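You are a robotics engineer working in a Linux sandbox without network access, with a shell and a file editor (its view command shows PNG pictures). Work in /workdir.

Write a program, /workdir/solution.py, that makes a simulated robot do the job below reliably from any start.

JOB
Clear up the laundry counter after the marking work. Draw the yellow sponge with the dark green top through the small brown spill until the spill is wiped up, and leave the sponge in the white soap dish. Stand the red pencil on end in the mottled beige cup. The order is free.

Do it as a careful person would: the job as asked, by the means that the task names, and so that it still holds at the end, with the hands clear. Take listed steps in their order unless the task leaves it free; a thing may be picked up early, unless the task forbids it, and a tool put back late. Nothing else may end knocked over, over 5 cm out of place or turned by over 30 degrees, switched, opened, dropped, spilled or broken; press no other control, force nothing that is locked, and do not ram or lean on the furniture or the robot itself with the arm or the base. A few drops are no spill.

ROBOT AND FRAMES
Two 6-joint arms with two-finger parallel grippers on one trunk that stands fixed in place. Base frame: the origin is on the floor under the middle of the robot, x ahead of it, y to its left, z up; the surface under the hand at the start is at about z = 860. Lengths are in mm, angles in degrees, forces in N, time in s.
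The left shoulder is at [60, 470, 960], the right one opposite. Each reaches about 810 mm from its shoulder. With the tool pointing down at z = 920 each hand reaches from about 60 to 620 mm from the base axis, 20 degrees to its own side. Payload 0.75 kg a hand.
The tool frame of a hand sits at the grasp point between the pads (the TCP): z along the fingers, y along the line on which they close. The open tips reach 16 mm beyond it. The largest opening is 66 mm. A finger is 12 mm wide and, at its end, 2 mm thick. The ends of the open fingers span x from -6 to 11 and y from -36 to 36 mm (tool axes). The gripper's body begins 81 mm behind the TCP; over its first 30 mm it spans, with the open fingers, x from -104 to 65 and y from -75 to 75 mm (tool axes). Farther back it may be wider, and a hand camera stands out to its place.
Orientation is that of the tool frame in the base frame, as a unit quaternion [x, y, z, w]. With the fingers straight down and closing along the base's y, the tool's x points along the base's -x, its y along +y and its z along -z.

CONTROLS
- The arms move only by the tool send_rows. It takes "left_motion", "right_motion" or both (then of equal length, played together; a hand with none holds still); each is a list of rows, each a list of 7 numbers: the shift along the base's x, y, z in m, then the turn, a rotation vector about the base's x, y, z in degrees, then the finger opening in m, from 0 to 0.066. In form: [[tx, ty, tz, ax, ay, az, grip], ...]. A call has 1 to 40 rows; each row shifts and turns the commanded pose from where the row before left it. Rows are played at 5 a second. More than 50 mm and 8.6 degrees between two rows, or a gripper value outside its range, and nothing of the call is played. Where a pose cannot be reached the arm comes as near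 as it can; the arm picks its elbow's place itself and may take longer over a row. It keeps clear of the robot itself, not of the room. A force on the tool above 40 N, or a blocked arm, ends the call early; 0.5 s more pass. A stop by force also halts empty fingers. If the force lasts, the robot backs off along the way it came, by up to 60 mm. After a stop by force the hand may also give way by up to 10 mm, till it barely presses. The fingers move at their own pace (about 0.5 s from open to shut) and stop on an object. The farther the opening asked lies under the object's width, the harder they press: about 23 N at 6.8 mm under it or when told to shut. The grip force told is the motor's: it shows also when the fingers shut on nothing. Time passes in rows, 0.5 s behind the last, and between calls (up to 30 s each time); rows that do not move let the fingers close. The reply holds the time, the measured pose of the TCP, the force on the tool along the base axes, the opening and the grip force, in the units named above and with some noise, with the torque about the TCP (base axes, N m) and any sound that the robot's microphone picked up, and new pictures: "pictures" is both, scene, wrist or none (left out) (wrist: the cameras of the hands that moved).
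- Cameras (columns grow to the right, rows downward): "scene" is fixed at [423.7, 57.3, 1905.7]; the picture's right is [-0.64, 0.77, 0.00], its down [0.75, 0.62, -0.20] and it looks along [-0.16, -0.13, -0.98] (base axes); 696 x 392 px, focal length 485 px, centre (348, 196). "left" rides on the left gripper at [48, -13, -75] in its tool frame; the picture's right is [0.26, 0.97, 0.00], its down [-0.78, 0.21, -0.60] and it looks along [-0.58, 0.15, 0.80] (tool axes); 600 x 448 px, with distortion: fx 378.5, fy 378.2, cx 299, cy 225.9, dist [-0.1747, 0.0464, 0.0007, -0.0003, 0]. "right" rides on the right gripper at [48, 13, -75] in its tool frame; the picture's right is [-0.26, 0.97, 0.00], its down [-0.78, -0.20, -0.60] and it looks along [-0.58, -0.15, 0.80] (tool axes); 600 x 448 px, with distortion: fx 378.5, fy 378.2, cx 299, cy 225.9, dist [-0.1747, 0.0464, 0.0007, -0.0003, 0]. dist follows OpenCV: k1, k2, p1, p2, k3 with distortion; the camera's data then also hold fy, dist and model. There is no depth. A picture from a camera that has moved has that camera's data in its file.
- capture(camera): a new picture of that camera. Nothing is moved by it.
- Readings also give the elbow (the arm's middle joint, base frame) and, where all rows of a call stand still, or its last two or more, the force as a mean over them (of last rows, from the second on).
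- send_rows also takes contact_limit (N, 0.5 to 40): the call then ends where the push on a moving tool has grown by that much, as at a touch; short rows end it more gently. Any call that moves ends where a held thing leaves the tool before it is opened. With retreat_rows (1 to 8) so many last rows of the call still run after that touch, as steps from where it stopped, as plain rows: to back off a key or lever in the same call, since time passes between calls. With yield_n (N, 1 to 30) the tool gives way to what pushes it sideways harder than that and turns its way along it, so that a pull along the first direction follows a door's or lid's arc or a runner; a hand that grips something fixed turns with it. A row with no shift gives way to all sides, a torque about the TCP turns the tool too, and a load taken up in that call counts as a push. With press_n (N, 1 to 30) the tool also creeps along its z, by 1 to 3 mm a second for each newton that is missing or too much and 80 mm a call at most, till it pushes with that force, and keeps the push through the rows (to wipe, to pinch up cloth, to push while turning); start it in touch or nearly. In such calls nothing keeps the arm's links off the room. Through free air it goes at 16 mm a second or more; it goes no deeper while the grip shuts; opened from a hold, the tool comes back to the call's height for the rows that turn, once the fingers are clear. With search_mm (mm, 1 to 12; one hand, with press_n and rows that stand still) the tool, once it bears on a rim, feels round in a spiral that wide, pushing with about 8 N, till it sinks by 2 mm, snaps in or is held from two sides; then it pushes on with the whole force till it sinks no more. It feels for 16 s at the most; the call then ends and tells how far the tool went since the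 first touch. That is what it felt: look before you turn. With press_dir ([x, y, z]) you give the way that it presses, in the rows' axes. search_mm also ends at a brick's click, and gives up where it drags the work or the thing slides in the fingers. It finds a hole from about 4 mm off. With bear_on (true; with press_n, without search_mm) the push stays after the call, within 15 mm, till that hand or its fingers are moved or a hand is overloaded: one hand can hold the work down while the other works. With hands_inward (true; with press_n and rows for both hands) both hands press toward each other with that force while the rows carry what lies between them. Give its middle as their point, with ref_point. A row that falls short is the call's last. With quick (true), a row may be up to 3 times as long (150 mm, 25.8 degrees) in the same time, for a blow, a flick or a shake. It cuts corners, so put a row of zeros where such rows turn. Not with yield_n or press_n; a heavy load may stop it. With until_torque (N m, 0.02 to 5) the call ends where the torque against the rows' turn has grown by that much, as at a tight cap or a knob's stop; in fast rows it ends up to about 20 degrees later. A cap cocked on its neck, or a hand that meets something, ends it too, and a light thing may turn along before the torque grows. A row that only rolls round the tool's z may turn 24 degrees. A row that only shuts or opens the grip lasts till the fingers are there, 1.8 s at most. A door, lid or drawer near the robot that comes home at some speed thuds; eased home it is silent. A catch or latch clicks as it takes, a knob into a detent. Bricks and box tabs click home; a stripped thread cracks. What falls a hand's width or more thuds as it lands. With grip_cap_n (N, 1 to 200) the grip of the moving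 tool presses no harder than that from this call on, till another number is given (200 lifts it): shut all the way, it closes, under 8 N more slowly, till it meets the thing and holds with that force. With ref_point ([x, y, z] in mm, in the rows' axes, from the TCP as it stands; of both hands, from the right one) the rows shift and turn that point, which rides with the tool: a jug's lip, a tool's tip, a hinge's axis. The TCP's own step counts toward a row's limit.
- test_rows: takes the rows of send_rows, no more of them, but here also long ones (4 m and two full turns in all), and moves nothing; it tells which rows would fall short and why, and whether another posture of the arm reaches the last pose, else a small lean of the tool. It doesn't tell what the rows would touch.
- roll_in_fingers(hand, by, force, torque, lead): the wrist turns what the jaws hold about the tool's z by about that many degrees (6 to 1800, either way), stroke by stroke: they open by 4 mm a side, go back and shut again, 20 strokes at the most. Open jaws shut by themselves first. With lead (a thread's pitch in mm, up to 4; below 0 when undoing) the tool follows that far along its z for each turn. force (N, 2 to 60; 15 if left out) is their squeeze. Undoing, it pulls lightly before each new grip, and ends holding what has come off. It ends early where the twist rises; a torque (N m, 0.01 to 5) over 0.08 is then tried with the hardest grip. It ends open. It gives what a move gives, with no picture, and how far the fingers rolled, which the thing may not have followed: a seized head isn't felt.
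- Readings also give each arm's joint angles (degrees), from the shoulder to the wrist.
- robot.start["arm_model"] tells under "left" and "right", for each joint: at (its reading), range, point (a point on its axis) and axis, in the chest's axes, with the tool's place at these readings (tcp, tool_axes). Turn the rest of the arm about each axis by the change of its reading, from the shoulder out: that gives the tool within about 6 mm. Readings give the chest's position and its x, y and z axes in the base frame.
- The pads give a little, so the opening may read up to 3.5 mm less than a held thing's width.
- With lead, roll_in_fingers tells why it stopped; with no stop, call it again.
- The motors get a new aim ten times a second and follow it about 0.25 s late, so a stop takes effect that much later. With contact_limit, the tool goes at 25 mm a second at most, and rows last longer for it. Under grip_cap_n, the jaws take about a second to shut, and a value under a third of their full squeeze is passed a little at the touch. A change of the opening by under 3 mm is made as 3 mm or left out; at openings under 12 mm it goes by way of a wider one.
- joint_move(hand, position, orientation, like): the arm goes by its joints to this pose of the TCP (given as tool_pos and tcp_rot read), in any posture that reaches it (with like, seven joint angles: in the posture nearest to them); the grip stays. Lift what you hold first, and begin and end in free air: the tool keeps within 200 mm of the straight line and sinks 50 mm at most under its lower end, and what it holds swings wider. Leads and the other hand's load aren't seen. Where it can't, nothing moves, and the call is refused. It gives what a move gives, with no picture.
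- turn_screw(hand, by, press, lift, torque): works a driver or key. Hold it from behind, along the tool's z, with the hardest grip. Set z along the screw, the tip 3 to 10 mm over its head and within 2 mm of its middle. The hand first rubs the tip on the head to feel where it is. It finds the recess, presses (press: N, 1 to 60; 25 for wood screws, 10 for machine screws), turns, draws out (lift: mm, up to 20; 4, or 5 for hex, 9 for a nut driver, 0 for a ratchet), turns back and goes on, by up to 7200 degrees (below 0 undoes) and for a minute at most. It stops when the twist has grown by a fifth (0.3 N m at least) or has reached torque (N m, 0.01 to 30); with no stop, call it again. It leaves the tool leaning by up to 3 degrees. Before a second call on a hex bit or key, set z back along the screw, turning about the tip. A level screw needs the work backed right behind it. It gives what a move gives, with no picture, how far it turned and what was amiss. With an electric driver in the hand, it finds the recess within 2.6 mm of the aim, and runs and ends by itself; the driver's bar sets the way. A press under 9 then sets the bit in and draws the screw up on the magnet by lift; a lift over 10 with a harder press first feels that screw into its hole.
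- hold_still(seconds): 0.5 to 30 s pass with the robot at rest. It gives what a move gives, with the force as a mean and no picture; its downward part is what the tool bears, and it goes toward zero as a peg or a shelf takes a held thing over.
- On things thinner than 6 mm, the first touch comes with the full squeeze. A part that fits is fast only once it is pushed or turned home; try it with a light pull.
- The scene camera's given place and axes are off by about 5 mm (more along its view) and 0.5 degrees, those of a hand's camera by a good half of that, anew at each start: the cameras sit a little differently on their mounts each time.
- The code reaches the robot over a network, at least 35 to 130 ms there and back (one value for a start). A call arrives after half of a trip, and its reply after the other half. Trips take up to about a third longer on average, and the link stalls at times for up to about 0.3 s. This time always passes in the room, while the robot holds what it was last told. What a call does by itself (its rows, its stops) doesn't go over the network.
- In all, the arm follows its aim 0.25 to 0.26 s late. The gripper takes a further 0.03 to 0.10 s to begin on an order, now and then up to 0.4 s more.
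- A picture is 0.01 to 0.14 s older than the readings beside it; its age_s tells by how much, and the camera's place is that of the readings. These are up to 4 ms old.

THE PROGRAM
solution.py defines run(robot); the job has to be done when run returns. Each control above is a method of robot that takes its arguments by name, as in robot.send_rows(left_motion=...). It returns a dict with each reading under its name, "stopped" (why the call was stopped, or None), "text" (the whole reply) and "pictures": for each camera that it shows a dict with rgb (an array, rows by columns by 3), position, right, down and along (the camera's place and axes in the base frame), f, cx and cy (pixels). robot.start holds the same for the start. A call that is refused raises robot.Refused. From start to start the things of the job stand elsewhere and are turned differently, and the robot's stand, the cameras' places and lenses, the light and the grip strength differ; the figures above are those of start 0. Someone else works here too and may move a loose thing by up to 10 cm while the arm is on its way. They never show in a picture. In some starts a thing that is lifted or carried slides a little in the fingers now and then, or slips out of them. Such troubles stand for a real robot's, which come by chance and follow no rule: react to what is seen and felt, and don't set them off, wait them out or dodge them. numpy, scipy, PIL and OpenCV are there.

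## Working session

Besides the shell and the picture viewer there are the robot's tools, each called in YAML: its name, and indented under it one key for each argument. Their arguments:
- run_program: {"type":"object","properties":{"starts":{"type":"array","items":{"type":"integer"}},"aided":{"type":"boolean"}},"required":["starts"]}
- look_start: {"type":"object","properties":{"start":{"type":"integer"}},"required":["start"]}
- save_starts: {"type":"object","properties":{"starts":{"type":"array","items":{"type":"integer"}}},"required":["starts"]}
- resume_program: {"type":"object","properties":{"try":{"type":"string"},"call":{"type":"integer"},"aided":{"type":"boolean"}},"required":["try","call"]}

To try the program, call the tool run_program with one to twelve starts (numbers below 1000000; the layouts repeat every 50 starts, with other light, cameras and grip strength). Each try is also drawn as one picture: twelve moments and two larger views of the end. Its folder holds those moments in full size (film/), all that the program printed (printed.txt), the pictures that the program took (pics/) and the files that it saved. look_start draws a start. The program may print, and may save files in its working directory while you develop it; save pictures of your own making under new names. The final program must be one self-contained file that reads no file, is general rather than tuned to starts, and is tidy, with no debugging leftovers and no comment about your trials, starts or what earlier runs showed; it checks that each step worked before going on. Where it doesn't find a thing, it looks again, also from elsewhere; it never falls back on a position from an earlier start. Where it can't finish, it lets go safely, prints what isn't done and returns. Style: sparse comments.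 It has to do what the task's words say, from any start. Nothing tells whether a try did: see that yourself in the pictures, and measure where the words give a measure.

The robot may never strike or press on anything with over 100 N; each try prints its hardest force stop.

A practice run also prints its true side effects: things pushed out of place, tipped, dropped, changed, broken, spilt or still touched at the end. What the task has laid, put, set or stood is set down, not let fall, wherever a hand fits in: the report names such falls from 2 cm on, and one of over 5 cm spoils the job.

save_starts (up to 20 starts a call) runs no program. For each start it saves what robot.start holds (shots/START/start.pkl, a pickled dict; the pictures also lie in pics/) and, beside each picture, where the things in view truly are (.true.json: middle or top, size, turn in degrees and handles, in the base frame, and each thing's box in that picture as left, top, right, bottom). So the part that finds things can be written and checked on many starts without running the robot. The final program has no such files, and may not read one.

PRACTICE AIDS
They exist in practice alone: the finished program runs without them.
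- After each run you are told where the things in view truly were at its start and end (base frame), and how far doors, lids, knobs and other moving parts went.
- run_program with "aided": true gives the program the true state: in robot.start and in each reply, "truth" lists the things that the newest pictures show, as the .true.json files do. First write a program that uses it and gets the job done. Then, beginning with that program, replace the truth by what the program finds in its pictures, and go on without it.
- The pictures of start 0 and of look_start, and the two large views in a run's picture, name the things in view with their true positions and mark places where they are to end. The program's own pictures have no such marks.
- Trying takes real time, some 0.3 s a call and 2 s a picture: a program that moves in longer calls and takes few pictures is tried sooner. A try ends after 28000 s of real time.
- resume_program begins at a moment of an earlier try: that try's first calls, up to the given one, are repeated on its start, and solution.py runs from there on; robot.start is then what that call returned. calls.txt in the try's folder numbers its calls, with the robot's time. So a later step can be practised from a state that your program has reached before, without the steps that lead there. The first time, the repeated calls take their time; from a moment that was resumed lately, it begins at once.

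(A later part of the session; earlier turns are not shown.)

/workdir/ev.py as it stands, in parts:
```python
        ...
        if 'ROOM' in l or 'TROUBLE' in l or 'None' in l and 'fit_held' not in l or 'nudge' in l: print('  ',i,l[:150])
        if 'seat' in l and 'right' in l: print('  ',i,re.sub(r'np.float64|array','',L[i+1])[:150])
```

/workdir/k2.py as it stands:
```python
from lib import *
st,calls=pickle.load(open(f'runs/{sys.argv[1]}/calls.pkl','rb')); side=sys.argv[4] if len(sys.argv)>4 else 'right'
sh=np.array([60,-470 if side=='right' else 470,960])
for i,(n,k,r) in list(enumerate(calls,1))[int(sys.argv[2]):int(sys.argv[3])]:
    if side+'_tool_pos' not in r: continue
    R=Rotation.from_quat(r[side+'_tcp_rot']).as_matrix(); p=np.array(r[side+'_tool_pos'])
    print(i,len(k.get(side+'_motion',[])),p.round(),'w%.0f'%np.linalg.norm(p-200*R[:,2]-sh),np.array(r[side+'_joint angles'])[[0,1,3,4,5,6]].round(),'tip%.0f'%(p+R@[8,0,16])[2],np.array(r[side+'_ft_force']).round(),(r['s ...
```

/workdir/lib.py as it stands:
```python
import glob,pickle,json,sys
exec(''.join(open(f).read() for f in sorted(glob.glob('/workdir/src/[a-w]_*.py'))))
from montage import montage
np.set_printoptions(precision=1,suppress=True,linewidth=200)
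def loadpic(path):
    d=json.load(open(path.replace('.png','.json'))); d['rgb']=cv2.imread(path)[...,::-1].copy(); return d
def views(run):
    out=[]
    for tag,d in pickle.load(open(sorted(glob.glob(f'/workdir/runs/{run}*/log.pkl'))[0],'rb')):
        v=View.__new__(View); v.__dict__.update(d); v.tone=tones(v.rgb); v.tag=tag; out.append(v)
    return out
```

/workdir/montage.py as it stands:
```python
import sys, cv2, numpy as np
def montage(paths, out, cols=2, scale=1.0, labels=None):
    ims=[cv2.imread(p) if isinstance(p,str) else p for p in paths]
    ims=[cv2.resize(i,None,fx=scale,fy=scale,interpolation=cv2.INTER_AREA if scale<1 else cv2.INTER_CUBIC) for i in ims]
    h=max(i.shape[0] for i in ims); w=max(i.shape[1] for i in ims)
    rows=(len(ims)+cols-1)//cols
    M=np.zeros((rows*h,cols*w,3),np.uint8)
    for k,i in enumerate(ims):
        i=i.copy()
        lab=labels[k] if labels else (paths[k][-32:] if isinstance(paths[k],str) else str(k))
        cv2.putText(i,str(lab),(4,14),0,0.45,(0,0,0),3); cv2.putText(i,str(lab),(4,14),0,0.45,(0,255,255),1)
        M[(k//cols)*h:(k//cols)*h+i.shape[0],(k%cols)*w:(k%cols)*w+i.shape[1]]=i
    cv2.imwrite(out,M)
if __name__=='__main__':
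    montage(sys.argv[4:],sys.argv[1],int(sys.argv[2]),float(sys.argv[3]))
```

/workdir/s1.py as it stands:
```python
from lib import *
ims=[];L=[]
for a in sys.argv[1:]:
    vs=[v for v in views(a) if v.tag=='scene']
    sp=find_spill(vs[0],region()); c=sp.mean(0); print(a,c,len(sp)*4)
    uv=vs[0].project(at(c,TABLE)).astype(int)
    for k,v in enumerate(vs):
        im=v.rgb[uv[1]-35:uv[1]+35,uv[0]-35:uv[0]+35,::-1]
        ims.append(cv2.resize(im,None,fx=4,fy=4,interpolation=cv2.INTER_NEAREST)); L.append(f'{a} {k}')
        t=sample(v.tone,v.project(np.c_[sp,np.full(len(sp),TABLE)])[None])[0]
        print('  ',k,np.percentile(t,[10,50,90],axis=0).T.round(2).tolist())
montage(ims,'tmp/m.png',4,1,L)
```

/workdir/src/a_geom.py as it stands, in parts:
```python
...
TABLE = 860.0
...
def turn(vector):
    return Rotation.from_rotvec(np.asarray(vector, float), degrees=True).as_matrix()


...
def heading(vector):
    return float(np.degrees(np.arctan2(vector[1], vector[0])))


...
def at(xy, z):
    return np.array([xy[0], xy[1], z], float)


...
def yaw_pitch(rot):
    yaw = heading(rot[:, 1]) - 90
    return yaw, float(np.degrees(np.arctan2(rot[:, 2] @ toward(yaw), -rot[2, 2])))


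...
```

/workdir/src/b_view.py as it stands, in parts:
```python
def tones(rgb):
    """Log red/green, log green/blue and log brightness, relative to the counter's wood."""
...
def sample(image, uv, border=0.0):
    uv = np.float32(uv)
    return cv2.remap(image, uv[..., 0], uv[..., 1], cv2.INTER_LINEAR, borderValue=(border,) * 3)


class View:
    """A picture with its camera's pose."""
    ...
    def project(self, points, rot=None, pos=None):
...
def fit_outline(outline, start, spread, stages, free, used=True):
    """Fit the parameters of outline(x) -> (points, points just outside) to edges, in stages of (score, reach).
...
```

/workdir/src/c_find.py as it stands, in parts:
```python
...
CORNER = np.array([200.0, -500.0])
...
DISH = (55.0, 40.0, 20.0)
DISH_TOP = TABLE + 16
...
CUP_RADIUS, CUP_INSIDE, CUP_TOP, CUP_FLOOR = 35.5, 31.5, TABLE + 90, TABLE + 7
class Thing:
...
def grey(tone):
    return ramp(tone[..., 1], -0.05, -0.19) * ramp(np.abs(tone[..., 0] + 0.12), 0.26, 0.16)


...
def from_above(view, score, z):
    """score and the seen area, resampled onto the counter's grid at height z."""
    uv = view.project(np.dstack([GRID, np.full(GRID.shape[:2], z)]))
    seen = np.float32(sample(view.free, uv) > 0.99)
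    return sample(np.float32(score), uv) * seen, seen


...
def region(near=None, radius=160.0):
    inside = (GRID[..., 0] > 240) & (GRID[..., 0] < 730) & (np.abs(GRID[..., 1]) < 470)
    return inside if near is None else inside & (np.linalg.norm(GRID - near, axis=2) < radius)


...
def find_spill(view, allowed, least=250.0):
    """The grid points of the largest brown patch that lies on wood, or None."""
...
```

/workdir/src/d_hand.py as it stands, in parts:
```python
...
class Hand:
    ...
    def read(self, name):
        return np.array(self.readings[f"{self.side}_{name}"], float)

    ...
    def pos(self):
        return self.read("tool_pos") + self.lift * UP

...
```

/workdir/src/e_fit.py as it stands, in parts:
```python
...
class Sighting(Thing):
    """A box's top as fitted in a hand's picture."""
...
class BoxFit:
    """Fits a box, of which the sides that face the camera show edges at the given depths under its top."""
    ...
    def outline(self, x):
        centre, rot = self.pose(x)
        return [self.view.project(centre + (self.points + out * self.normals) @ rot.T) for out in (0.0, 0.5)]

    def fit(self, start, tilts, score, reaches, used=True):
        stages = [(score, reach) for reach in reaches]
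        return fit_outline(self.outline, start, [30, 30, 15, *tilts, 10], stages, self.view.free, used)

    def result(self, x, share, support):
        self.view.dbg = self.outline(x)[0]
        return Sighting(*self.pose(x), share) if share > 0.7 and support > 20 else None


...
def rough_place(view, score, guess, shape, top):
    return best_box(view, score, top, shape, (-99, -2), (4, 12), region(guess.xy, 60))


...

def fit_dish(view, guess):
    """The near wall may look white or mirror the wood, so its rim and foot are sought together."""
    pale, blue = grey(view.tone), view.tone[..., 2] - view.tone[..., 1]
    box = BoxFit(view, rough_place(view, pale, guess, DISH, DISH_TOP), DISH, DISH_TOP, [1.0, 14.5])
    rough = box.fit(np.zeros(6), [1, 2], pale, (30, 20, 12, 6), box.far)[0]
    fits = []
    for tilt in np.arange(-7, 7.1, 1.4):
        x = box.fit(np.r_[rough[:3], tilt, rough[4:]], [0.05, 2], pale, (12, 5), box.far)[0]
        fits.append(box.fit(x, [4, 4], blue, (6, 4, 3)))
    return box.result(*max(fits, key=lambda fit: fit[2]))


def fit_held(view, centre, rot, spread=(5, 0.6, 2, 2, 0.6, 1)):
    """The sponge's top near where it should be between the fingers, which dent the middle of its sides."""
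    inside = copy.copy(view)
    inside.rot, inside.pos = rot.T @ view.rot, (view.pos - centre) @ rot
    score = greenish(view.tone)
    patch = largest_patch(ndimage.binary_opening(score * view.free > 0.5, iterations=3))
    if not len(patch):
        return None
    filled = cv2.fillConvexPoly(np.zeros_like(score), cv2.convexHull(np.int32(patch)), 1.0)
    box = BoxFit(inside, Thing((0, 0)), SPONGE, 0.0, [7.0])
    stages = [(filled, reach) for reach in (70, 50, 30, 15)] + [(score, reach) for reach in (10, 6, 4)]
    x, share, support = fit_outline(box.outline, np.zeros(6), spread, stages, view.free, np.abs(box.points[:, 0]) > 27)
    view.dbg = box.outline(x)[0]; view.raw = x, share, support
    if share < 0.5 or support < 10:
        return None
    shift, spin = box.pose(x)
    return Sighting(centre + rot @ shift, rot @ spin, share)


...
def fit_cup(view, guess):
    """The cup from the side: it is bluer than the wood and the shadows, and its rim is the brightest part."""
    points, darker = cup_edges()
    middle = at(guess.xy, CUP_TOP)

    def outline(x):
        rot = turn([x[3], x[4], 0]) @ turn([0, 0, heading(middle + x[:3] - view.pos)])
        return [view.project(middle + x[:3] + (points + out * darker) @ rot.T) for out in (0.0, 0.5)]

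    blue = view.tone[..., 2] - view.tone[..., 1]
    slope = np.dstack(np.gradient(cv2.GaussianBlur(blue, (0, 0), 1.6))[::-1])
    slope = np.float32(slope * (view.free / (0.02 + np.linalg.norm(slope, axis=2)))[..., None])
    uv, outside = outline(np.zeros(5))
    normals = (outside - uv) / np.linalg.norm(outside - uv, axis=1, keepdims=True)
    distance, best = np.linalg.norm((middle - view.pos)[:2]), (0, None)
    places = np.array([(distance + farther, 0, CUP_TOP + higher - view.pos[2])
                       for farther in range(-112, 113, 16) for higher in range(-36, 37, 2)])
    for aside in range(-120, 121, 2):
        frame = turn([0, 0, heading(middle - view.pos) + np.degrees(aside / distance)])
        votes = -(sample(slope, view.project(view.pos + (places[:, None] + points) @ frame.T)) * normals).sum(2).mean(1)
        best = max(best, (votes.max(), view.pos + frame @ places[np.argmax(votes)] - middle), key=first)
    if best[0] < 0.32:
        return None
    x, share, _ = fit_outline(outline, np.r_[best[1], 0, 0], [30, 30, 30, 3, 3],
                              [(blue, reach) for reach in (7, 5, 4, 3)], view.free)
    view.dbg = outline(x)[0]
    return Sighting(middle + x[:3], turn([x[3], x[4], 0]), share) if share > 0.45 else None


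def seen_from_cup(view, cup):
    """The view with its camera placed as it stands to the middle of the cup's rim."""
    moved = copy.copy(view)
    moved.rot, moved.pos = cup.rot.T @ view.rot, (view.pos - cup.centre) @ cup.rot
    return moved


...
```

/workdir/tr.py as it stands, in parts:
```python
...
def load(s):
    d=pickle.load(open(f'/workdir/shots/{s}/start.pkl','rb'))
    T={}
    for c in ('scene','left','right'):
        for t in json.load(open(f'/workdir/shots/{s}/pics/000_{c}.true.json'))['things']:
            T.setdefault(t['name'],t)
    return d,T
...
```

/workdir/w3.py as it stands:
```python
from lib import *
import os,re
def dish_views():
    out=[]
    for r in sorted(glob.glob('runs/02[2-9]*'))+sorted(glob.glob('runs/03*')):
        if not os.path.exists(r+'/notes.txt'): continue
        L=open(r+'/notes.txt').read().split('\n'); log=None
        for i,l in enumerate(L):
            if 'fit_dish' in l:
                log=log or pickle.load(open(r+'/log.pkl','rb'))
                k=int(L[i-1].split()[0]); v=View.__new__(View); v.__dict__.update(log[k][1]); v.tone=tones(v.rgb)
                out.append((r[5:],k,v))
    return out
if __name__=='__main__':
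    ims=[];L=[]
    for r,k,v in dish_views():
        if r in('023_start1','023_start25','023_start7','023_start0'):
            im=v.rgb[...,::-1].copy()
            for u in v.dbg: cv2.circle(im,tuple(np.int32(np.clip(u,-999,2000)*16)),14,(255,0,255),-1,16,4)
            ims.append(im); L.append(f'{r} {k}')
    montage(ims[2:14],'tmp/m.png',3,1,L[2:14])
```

View /workdir/tmp/m.png

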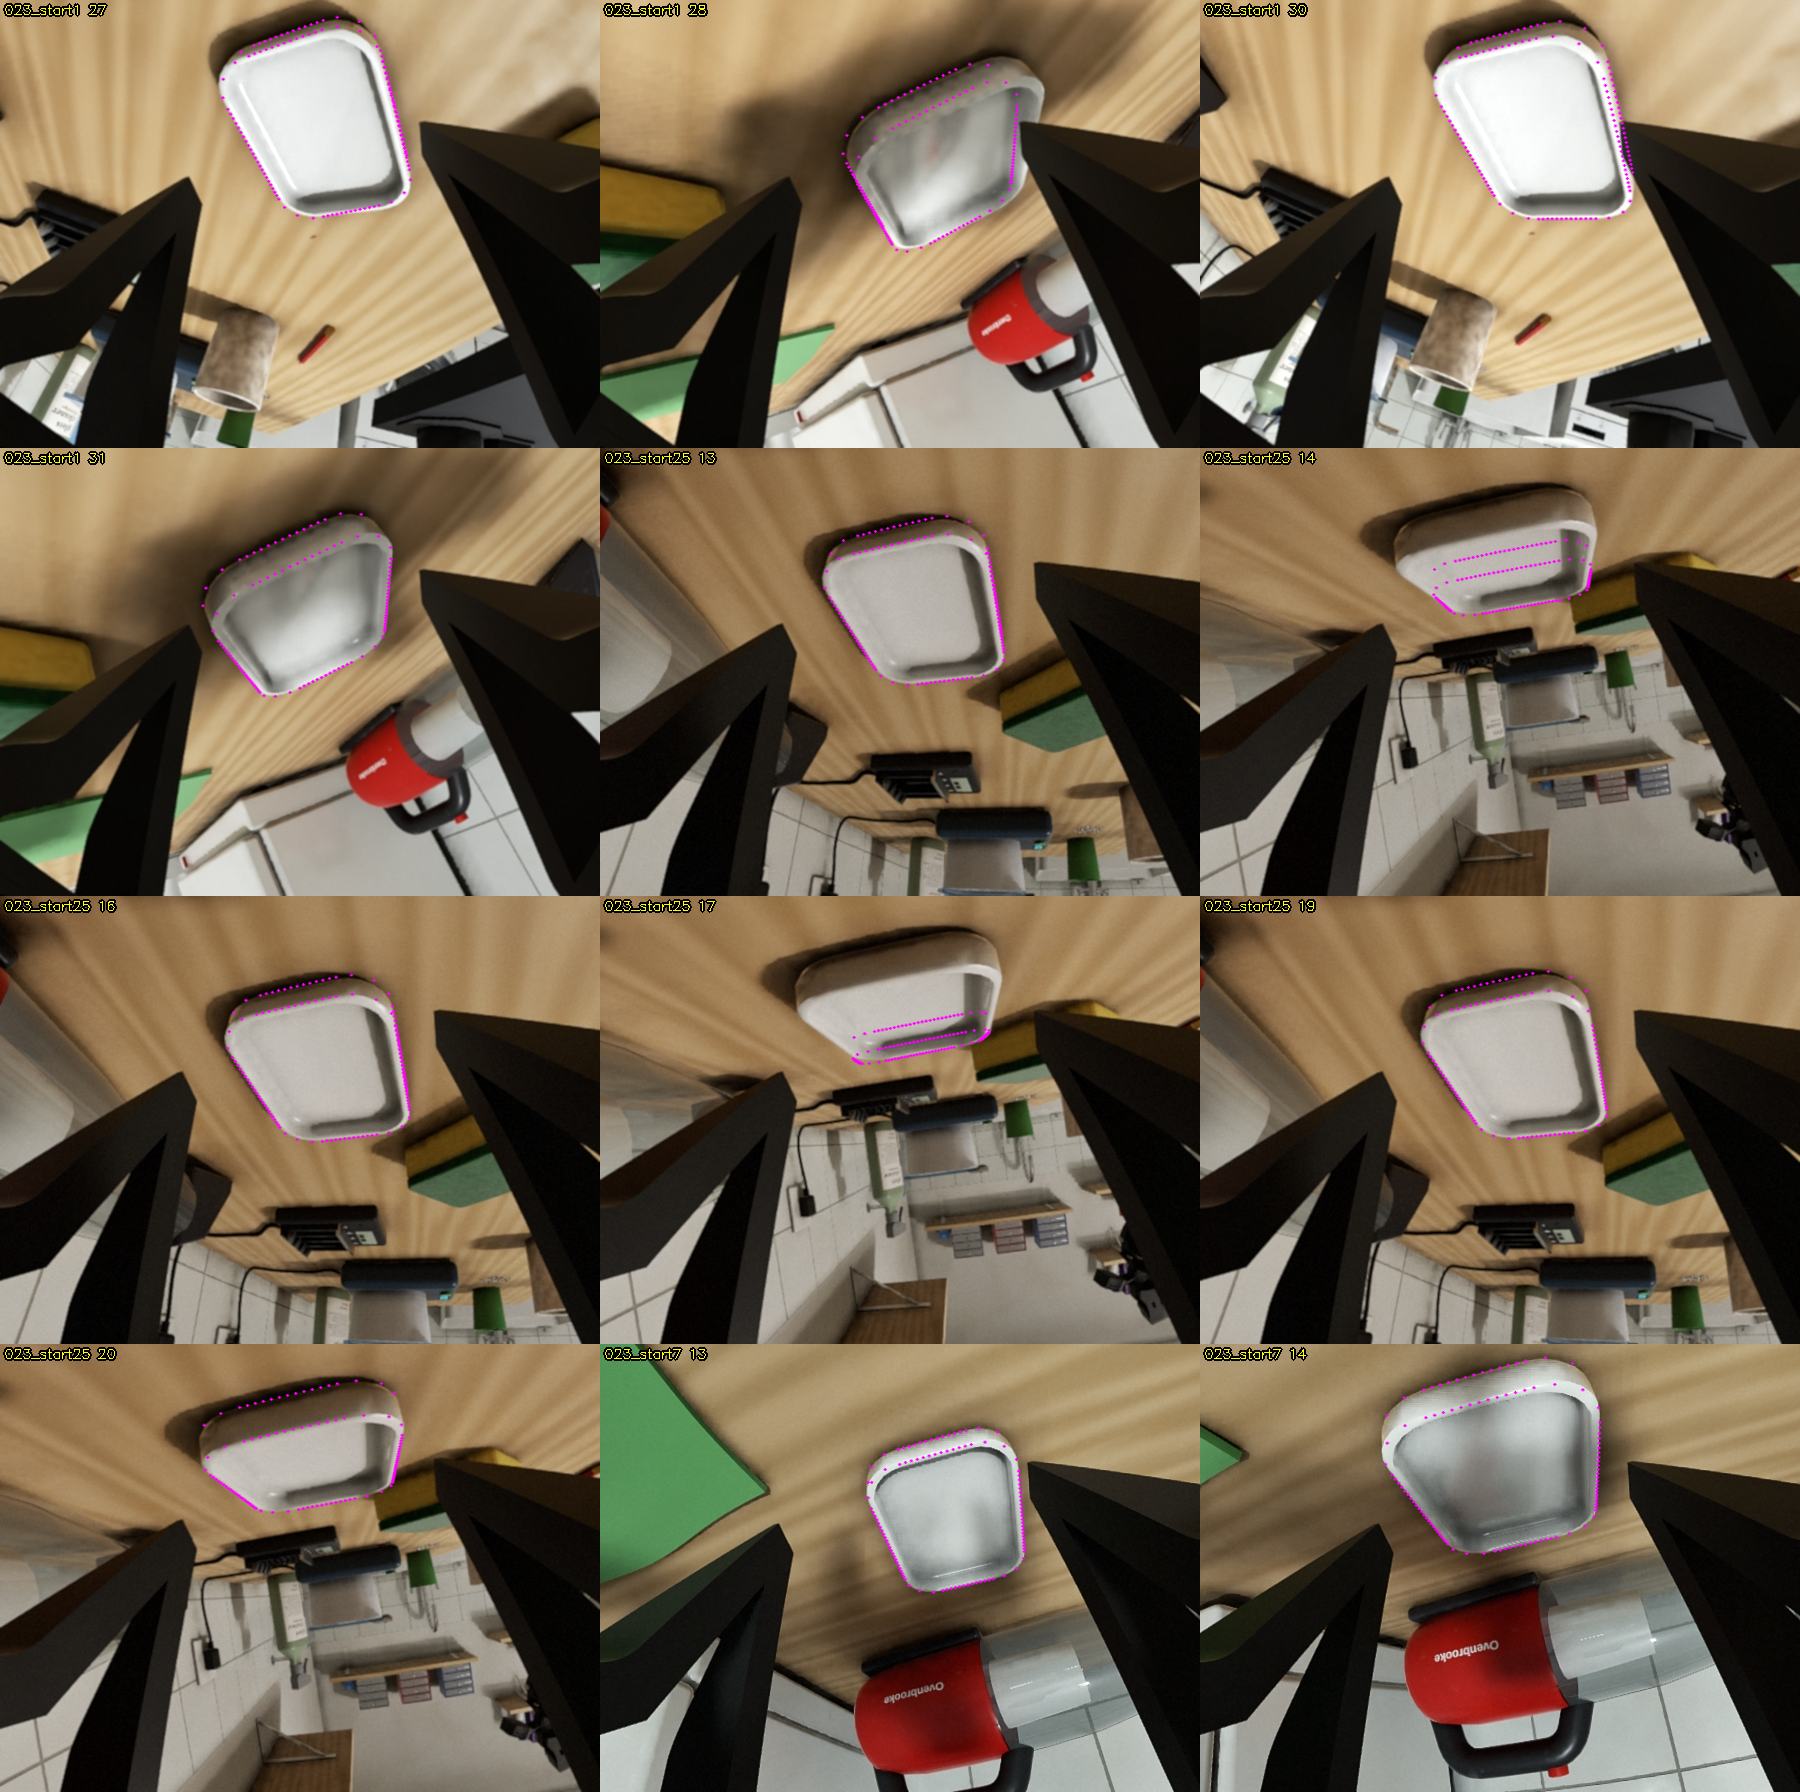

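```bash
cd /workdir && python3 - <<'EOF'
p='src/e_fit.py'; s=open(p).read()
a=s.index('def fit_dish'); b=s.index('def fit_held')
s=s[:a]+'''def fit_dish(view, guess):
    """The near wall may look white or mirror the wood, so its rim and foot are sought together."""
    pale, blue, fits = grey(view.tone), view.tone[..., 2] - view.tone[..., 1], []
    for place in (rough_place(view, pale, guess, DISH, DISH_TOP), guess):
        box = BoxFit(view, place, DISH, DISH_TOP, [1.0, 14.5])
        rough = box.fit(np.zeros(6), [1, 2], pale, (30, 20, 12, 6), box.far)[0]
        for tilt in np.arange(-7, 7.1, 1.4):
            x = box.fit(np.r_[rough[:3], tilt, rough[4:]], [0.05, 2], pale, (12, 5), box.far)[0]
            fits.append((box, *box.fit(x, [4, 4], blue, (6, 4, 3))))
    return BoxFit.result(*max(fits, key=lambda fit: fit[3] * fit[2]))


'''+s[b:]
a=s.index('    distance, best = np.linalg.norm((middle - view.pos)[:2]), (0, None)'); b=s.index('def seen_from_cup')
s=s[:a]+'''    distance, starts = np.linalg.norm((middle - view.pos)[:2]), []
    frames = np.array([turn([0, 0, heading(middle - view.pos) + np.degrees(aside / distance)])
                       for aside in range(-120, 121, 2)])
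    for farther in range(-112, 113, 16):
        places = np.array([(distance + farther, 0, CUP_TOP + higher - view.pos[2]) for higher in range(-36, 37, 2)])
        votes = np.array([-(sample(slope, view.project(view.pos + (places[:, None] + points) @ frame.T)) * normals).sum(2).mean(1)
                          for frame in frames])
        frame, place = np.unravel_index(np.argmax(votes), votes.shape)
        starts.append((votes.max(), view.pos + frames[frame] @ places[place] - middle))
    fits = [fit_outline(outline, np.r_[start, 0, 0], [30, 30, 30, 3, 3], [(blue, reach) for reach in (7, 5, 4, 3)], view.free)
            for vote, start in sorted(starts, key=first)[-6:] if vote > 0.25]
    x, share, _ = max(fits, key=lambda fit: fit[2], default=(np.zeros(5), 0, 0))
    view.dbg = outline(x)[0]
    return Sighting(middle + x[:3], turn([x[3], x[4], 0]), share) if share > 0.45 else None


'''+s[b:]
open(p,'w').write(s)
EOF
cat > w4.py <<'EOF'
from w3 import *
from tr import *
import time
prev=None
for r,k,v in dish_views():
    T=load(int(r.split('start')[1])%50)[1]['soap dish']
    g=prev[2] if prev and prev[:2]==(r,k-1) and prev[2] else Thing(T['centre'],T['yaw'])
    t=time.time(); f=fit_dish(v,g)
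    print(r,k,np.round(yaw_pitch(v.tool[1])),f and (f.centre,round(f.yaw%180,1),f.tilt,round(f.score,2)),'%.1fs'%(time.time()-t))
    prev=r,k,f and Thing(v.tool[0]+turn(-f.tilt)@(f.centre-v.tool[0]),f.yaw)
EOF
python3 w4.py | sed 's/np.float64//g; s/array//g'
cat > w5.py <<'EOF'
from lib import *
from tr import *
import os,time
for run in sorted(os.listdir('runs')):
    if not any(run.startswith(a) for a in sys.argv[1:]) or not os.path.exists(f'runs/{run}/log.pkl'): continue
    T=load(int(run.split('start')[1])%50)[1]['brush cup']; o=[]
    for k,v in enumerate(views(run)):
        if v.tag.endswith('watch'):
            t=time.time(); f=fit_cup(v,Thing(T['centre'])); o.append(f"{k}: {f and (f.centre-at(T['centre'],950)).round()} {f and round(f.score,2)}")
    print(run,' | '.join(o),'%.1fs'%(time.time()-t))
EOF
python3 w5.py 020 021 022 023
```

```text
022_start0 13 [-66.  13.] (([ 605.2, -245.3,  876. ]), 112.1, ([1.8, 1.6, 0. ]), 0.88) 1.9s
022_start0 14 [-67.  34.] (([ 628.6, -193.2,  876. ]), 111.4, ([ 0.7, -0.7, -0. ]), 0.96) 1.4s
022_start24 13 [-22.  22.] (([ 671.1, -137.4,  886.9]), 153.8, ([ 0.7, -1. ,  0. ]), 0.84) 1.9s
022_start24 14 [-24.  61.] (([ 673.9, -125.1,  882.6]), 155.6, ([ 1. , -1.5,  0. ]), 0.86) 2.1s
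022_start7 13 [-12.  14.] (([ 637.4, -189.4,  885.6]), 170.1, ([ 1.6, -0.7,  0. ]), 0.83) 1.9s
022_start7 14 [-9. 32.] (([ 634.6, -193. ,  874.7]), 170.2, ([-0.2, -0.7, -0. ]), 0.83) 2.1s
023_start0 13 [-66.  14.] (([ 605.1, -245.1,  876.2]), 112.0, ([2. , 1.6, 0. ]), 0.87) 2.1s
023_start0 14 [-67.  34.] (([ 609.5, -248.2,  876.6]), 110.9, ([-1.4, -0.1, -0. ]), 0.81) 2.1s
023_start1 27 [-234.   13.] (([ 541.5, -106.5,  862.8]), 133.7, ([ 7.4, -3.5, -0.2]), 0.86) 2.2s
023_start1 28 [-46.  34.] None 2.1s
023_start1 30 [-234.   13.] (([ 536.4, -115.5,  877.4]), 134.5, ([-5.2,  5.1, -0. ]), 0.89) 2.2s
023_start1 31 [-45.  35.] (([ 558. , -114.9,  888.4]), 130.9, ([-1.5, -0.2, -0. ]), 0.87) 2.2s
023_start16 20 [-24.  18.] (([568.9, -94.7, 864.1]), 156.3, ([-1.3,  2.6,  0. ]), 0.83) 1.9s
023_start16 21 [-23.  50.] (([ 573.2, -100.5,  867.2]), 155.4, ([-2.3,  0.5, -0. ]), 0.95) 2.1s
023_start25 13 [89. 19.] (([ 592.9, -113.8,  871.8]), 93.1, ([-0. , -0.4,  0. ]), 0.96) 2.1s
023_start25 14 [-268.   51.] (([ 599.6, -113.2,  883.5]), 92.7, ([ 0.7, -0.1, -0. ]), 0.98) 2.2s
023_start25 16 [88. 19.] (([ 592.8, -113.6,  875.7]), 93.0, ([ 0. , -0.1, -0. ]), 0.97) 2.1s
023_start25 17 [-268.   50.] (([ 599.6, -113.2,  883.5]), 92.7, ([ 0.7, -0.3, -0. ]), 0.96) 2.2s
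023_start25 19 [89. 19.] (([ 592.7, -113.2,  875.8]), 93.0, ([ 0.1, -0.5, -0. ]), 0.96) 2.2s
023_start25 20 [-268.   50.] (([ 600.3, -112.7,  882.2]), 92.8, ([ 1.3, -1.8, -0. ]), 0.98) 2.2s
023_start29 14 [-264.   17.] (([ 608.8, -155. ,  871.9]), 95.1, ([-0. , -1.1,  0. ]), 0.97) 2.2s
023_start29 15 [-266.   43.] (([ 607.2, -151.9,  877.2]), 96.0, ([-0.1,  3.7,  0. ]), 0.88) 2.3s
023_start37 13 [71. 18.] (([ 628.2, -125.2,  884.9]), 71.0, ([-0.9, -0.2,  0. ]), 0.83) 2.4s
023_start37 14 [71. 44.] (([ 619.6, -118. ,  869.9]), 72.7, ([0.9, 0.7, 0. ]), 0.92) 2.3s
023_start4 13 [-241.   15.] (([ 581.7, -129. ,  877.9]), 117.1, ([ 1.9, -2.6, -0. ]), 0.89) 2.4s
023_start4 14 [-244.   37.] (([ 578.8, -130. ,  874.4]), 117.3, ([-2. ,  3.7, -0. ]), 0.96) 2.1s
023_start7 13 [-12.  15.] (([ 637.2, -189.8,  886. ]), 170.1, ([ 1.4, -0.7,  0. ]), 0.8) 2.1s
023_start7 14 [-9. 32.] (([ 633.8, -193.1,  875.3]), 170.0, ([-0.4, -0.2, -0. ]), 0.82) 2.2s
020_start17 7: [-9.  7. 15.] 0.85 | 8: [-11.  14.  12.] 0.82 | 9: [-11.  15.  12.] 0.65 1.1s
020_start2 7: [-1. -5. -5.] 0.6 | 8: [ 4. -9. -3.] 0.71 1.2s
020_start20 7: [-28.  44.  15.] 0.79 | 8: [-36.  43.   9.] 0.81 1.1s
020_start5 7: [ 9. -1. 10.] 0.82 | 8: [-1.  1. 12.] 0.84 | 9: [-0.  1. 12.] 0.82 | 10: [ 9. -1. 10.] 0.8 | 11: [9. 2. 9.] 0.64 | 12: [10.  3.  9.] 0.82 1.1s
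021_start24  1.2s
021_start9  1.5s
022_start0 30: [ 12. -14.  -1.] 0.88 | 31: [  7. -15. -11.] 0.86 1.1s
022_start24 25: [-2.  2. -8.] 0.76 | 26: [ -3.   1. -20.] 0.69 1.1s
022_start7 30: [-4.  2.  3.] 0.89 | 31: [ 4. -2.  7.] 0.81 1.1s
023_start0 25: [ 12. -11.   1.] 0.83 | 26: [ 9. -9. -7.] 0.88 1.0s
023_start1 43: [-13.  -1.   6.] 0.71 | 46: [ 5. -0. 14.] 0.74 | 47: [-9.  1.  5.] 0.75 1.1s
023_start16 32: [-9. -3. -7.] 0.82 | 34: [-9. -2. -6.] 0.81 | 36: [-9. -2. -6.] 0.81 | 37: [1. 5. 6.] 0.73 1.1s
023_start25 31: [  1. -11.  -9.] 0.71 | 32: [-1. -0. -2.] 0.68 | 33: [  0. -12.  -8.] 0.73 | 34: [-2. -4. -1.] 0.67 1.0s
023_start29 26: [-2. -4.  0.] 0.7 | 27: [-3. -2. -1.] 0.76 1.0s
023_start37 25: [-0.  6. 22.] 0.68 | 26: [0. 4. 7.] 0.8 1.0s
023_start4 25: [-11.   5.   0.] 0.81 | 26: [-7.  3.  3.] 0.83 1.0s
023_start7 25: [-3.  2.  2.] 0.88 | 26: [ 5. -2.  6.] 0.83 1.0s
```

```bash
cd /workdir && sed -n 96,125p runs/023_start1/notes.txt | sed 's/np.float64//g; s/array//g' | cut -c1-160; cat > w6.py <<'EOF'
from lib import *
import os
for r in sorted(sum([glob.glob(f'runs/{a}*') for a in sys.argv[1:]],[])):
    st,calls=pickle.load(open(f'{r}/calls.pkl','rb')); side='left'; g=None
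    for i,(n,k,o) in enumerate(calls):
        m=k.get('left_motion')
        if m and m[-1][6]==0 and g and g>0.02:
            print(r)
            for j in range(i-5,i+2):
                n,k,o=calls[j]
                R=Rotation.from_quat(o[side+'_tcp_rot']).as_matrix(); p=np.array(o[side+'_tool_pos']); mm=np.array(k.get('left_motion',[[0]*7]))
                print('  ',j+1,len(mm),'dz %.1f'%(mm[:,2].sum()*1000),'tip %.1f'%(p+R@[3,0,16])[2],np.array(o[side+'_ft_force']).round(),o['left_gripper_width'],(o['stopped'] or '')[:60])
        if m: g=m[-1][6]
EOF
python3 w6.py 023
```

```text
37 call 136 run/g/seat right [ 556.9 -165.6  963.1] [-235.   15.] 65.5 0.0
     fit_sponge {'yaw': (134.88), 'score': (1.0), 'centre': ([ 546.7, -105.2,  893.3]), 'tilt': ([ 0.1, -0. , -0. ])}
38 call 138 scene
>> Stowing done call 138
   done -> True
39 call 139 scene
>> Standing done call 139
   done -> False
>> Standing run call 139
>> Standing take call 139
40 call 141 take/sight/vantage left [449.8 143.5 964.3] [-269.    2.] 65.9 0.1
41 call 143 g/take/sight left [449.2 223.3 918.7] [-267.  -16.] 65.9 0.0
     fit_pencil {'xy': ([456.4, 177. ]), 'yaw': (92.97), 'score': (1.0)}
TROUBLE the fingers missed the pencil
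>> Standing recover call 146
42 call 151 scene
>> Standing done call 151
43 call 153 g/done/watch right [ 476.8   -7.3 1016.9] [84. 37.] 65.5 0.0
     fit_cup {'yaw': (-0.0), 'score': (0.69), 'centre': ([523.4, 172.8, 955.6]), 'tilt': ([ 0.2, -2. ,  0. ])}
   done -> False
>> Standing run call 154
>> Standing take call 154
44 call 156 take/sight/vantage left [452.4 245.3 963. ] [-90.  -0.] 65.7 0.0
45 call 158 g/take/sight left [453.8 123.5 909.3] [-89. -13.] 65.7 0.0
     fit_pencil {'xy': ([449.9, 178.5]), 'yaw': (-88.74), 'score': (1.0)}
>> Standing line_up call 163
46 call 166 g/line_up/watch right [ 362.3   74.3 1016.6] [44. 37.] 65.5 0.0
     fit_cup {'yaw': (0.04), 'score': (0.72), 'centre': ([541.4, 174.3, 962.9]), 'tilt': ([-1.6, -2.9, -0. ])}
47 call 168 g/line_up/watch right [ 443.3    6.3 1032.4] [74. 39.] 65.5 0.1
     fit_cup {'yaw': (-0.0), 'score': (0.75), 'centre': ([526.4, 175. , 955.1]), 'tilt': ([ 0.3, -1.8,  0. ])}
runs/023_start0
   79 4 dz -53.6 tip 895.4 [-10.  20.  -2.] 65.9 
   80 1 dz 0.0 tip 894.9 [-7. 12.  0.] 65.9 
   81 1 dz -16.5 tip 883.0 [ 1. -2.  6.] 30.0 
   82 1 dz -2.1 tip 878.2 [-6. 11.  1.] 30.0 
   83 5 dz -27.6 tip 861.2 [ 2. -5. 17.] 29.0 
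   84 3 dz 0.0 tip 860.8 [ 4. -4. 12.] 7.6 
   85 4 dz 67.4 tip 890.9 [ 2. -1. -8.] 7.6 
runs/023_start1
   141 1 dz 0.0 tip 948.2 [-16.  15.  -4.] 65.9 
   142 9 dz -51.8 tip 905.0 [ 3. -2.  6.] 65.9 
   143 1 dz 0.0 tip 904.1 [ 3. -2.  4.] 65.9 
   144 3 dz -7.5 tip 881.0 [15. -8. -2.] 30.0 
   145 5 dz -41.7 tip 867.7 [-2.  4. 26.] 31.0 
   146 3 dz 0.0 tip 867.3 [ 3. -4. -1.] 19.9 stopped in row 1 (left hand): the force on the tool passed i
   147 4 dz 0.0 tip 868.5 [-1.  1. -1.] 29.4 
runs/023_start1
   157 11 dz -50.8 tip 894.4 [-17.  17.  -3.] 65.7 
   158 1 dz 0.0 tip 894.4 [-13.  12.  -0.] 65.7 
   159 2 dz 11.3 tip 890.4 [ 17. -18.  -1.] 29.8 
   160 1 dz -28.2 tip 883.4 [ 2. -3.  4.] 29.8 
   161 5 dz -28.9 tip 864.0 [-0. -0. 16.] 30.0 
   162 3 dz 0.0 tip 861.2 [ 4. -9. 16.] 7.4 
   163 4 dz 67.9 tip 897.1 [-1.  2. -8.] 7.4 
runs/023_start16
   114 4 dz -52.1 tip 892.5 [-17.  20.  -3.] 66.0 
   115 1 dz 0.0 tip 892.3 [-17.  20.  -3.] 66.0 
   116 1 dz 11.2 tip 884.2 [ 20. -24.   2.] 29.9 
   117 1 dz -4.1 tip 881.4 [ 20. -23.   1.] 29.9 
   118 5 dz -54.3 tip 860.4 [10. -9. 19.] 28.9 
   119 3 dz 0.0 tip 860.4 [-5.  6. 12.] 7.8 
   120 4 dz 74.1 tip 894.6 [ 1. -0. -8.] 7.5 
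runs/023_start25
   105 5 dz -51.2 tip 896.1 [-15.  21.  -4.] 66.0 
   106 1 dz 0.0 tip 896.1 [-15.  20.  -4.] 66.0 
   107 1 dz 4.0 tip 879.7 [ 17. -22.   1.] 29.9 
   108 1 dz 2.2 tip 881.6 [ 15. -20.  -1.] 29.9 
   109 5 dz -52.9 tip 857.2 [  8. -12.  16.] 29.2 
   110 3 dz 0.0 tip 857.0 [ 4. -3. 12.] 7.5 
   111 4 dz 66.0 tip 890.0 [-1.  0. -8.] 7.5 
runs/023_start29
   73 1 dz 0.0 tip 959.2 [-1.  1.  4.] 66.1 
   74 4 dz -57.8 tip 902.7 [ 3. -1.  5.] 66.1 
   75 1 dz 0.0 tip 900.7 [-6.  7.  2.] 66.1 
   76 1 dz -20.4 tip 880.9 [ 5. -4.  5.] 30.1 
   77 5 dz -29.0 tip 863.2 [  6. -10.  21.] 29.0 
   78 3 dz 0.0 tip 861.4 [ 5. -8. 16.] 7.3 
   79 4 dz 70.9 tip 894.3 [-0.  0. -9.] 7.3 
runs/023_start37
   72 1 dz 0.0 tip 948.7 [-10.   8.  -2.] 65.9 
   73 4 dz -53.2 tip 893.7 [-11.  13.  -0.] 65.9 
   74 1 dz 0.0 tip 893.3 [-11.  12.  -1.] 65.9 
   75 1 dz -17.4 tip 879.8 [ 4. -3.  6.] 30.0 
   76 5 dz -28.5 tip 858.9 [ 5. -6. 18.] 29.3 
   77 3 dz 0.0 tip 858.5 [ 4. -1. 12.] 7.4 
   78 3 dz 59.6 tip 888.9 [-2.  1. -9.] 7.4 
runs/023_start4
   77 1 dz 0.0 tip 946.6 [-7. 13. -1.] 66.1 
   78 4 dz -49.5 tip 896.3 [-11.  21.  -3.] 66.1 
   79 1 dz 0.0 tip 896.1 [-12.  21.  -3.] 66.1 
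   80 1 dz -18.9 tip 881.4 [ 1. -3.  6.] 30.0 
   81 5 dz -29.3 tip 863.4 [  6. -11.  20.] 30.0 
   82 3 dz 0.0 tip 863.1 [-7.  4. 15.] 7.3 
   83 4 dz 72.9 tip 897.0 [-2.  3. -9.] 7.3 
runs/023_start7
   78 1 dz 0.0 tip 948.8 [-8.  4. -1.] 65.9 
   79 4 dz -52.8 tip 896.2 [-12.  11.  -1.] 65.9 
   80 1 dz 0.0 tip 896.0 [-10.  10.   0.] 65.9 
   81 1 dz -19.1 tip 881.1 [ 4. -1.  6.] 30.0 
   82 5 dz -29.2 tip 861.1 [ 2. -0. 23.] 29.2 
   83 3 dz 0.0 tip 861.1 [ 6. -1. 19.] 7.4 
   84 3 dz 62.4 tip 892.8 [ -1.   2. -10.] 7.4 
```

```bash
cd /workdir && python3 s1.py 023_start1/ 2>/dev/null || python3 - <<'EOF'
import os
os.chdir('/workdir')
exec(open('lib.py').read())
log=pickle.load(open('runs/023_start1/log.pkl','rb')); vs=[]
for tag,d in log:
    if tag=='scene':
        v=View.__new__(View); v.__dict__.update(d); v.tone=tones(v.rgb); vs.append(v)
sp=find_spill(vs[0],region()); c=sp.mean(0); print(c,len(sp)*4)
ims=[]
for v in vs[:5]:
    im=np.uint8(np.dstack([from_above(v,v.rgb[...,k],TABLE)[0] for k in (2,1,0)]))
    i,j=np.int32((c-CORNER)/2); ims.append(cv2.resize(im[i-45:i+45,j-75:j+75][::-1,::-1],None,fx=4,fy=4,interpolation=cv2.INTER_CUBIC))
montage(ims,'tmp/m.png',3,1,[str(k) for k in range(5)])
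EOF
python3 k2.py 023_start1 18 34
```

```text
[526.   34.5] 2336
19 1 [402. -96. 901.] w477 [ 65.  33.  87. -56.  68. 105.] tip885 [-3. -9. -2.] 
20 3 [402. -96. 903.] w477 [ 65.  33.  87. -56.  69. 105.] tip886 [-1. -5.  0.] 
21 1 [403. -94. 934.] w483 [ 65.  30.  85. -55.  71. 102.] tip918 [ 1. -2. -7.] 
22 1 [403. -94. 934.] w484 [ 65.  30.  85. -55.  71. 102.] tip918 [ 1.  0. -8.] 
23 13 [522.  18. 923.] w549 [ 51.  43.  61. -28.  36.  34.] tip907 [2. 2. 5.] 
24 1 [525.  16. 913.] w545 [ 51.  44.  63. -32.  34.  38.] tip896 [2. 3. 5.] 
25 20 [525.  15. 925.] w547 [ 51.  43.  62. -30.  35.  35.] tip908 [ 0.  1. -8.] 
26 1 [526.  16. 925.] w547 [ 51.  43.  62. -30.  35.  35.] tip909 [ 0.  0. -7.] 
27 9 [573.   8. 928.] w580 [ 39.  51.  45.  21.  44. -35.] tip911 [-22. -17.  -2.] 
28 1 [575.   8. 915.] w578 [ 39.  52.  46.  21.  42. -35.] tip898 [4. 1. 6.] 
29 24 [577.   8. 932.] w583 [ 39.  52.  42.  20.  45. -34.] tip915 [ 1.  0. -8.] 
30 1 [577.   8. 933.] w584 [ 39.  52.  42.  20.  45. -34.] tip916 [  1.   1. -10.] 
31 30 [404. -96. 934.] w486 [ 66.  31.  84. -56.  73. 101.] tip918 [1. 3. 5.] 
32 4 [401. -98. 904.] w475 [ 66.  32.  88. -57.  69. 106.] tip888 [-0.  0.  6.] 
33 3 [401. -99. 903.] w474 [ 65.  32.  88. -57.  68. 106.] tip887 [-1. -3.  4.] 
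34 11 [402. -99. 951.] w484 [ 65.  28.  85. -55.  73. 100.] tip935 [ 1.  0. -8.] 
```

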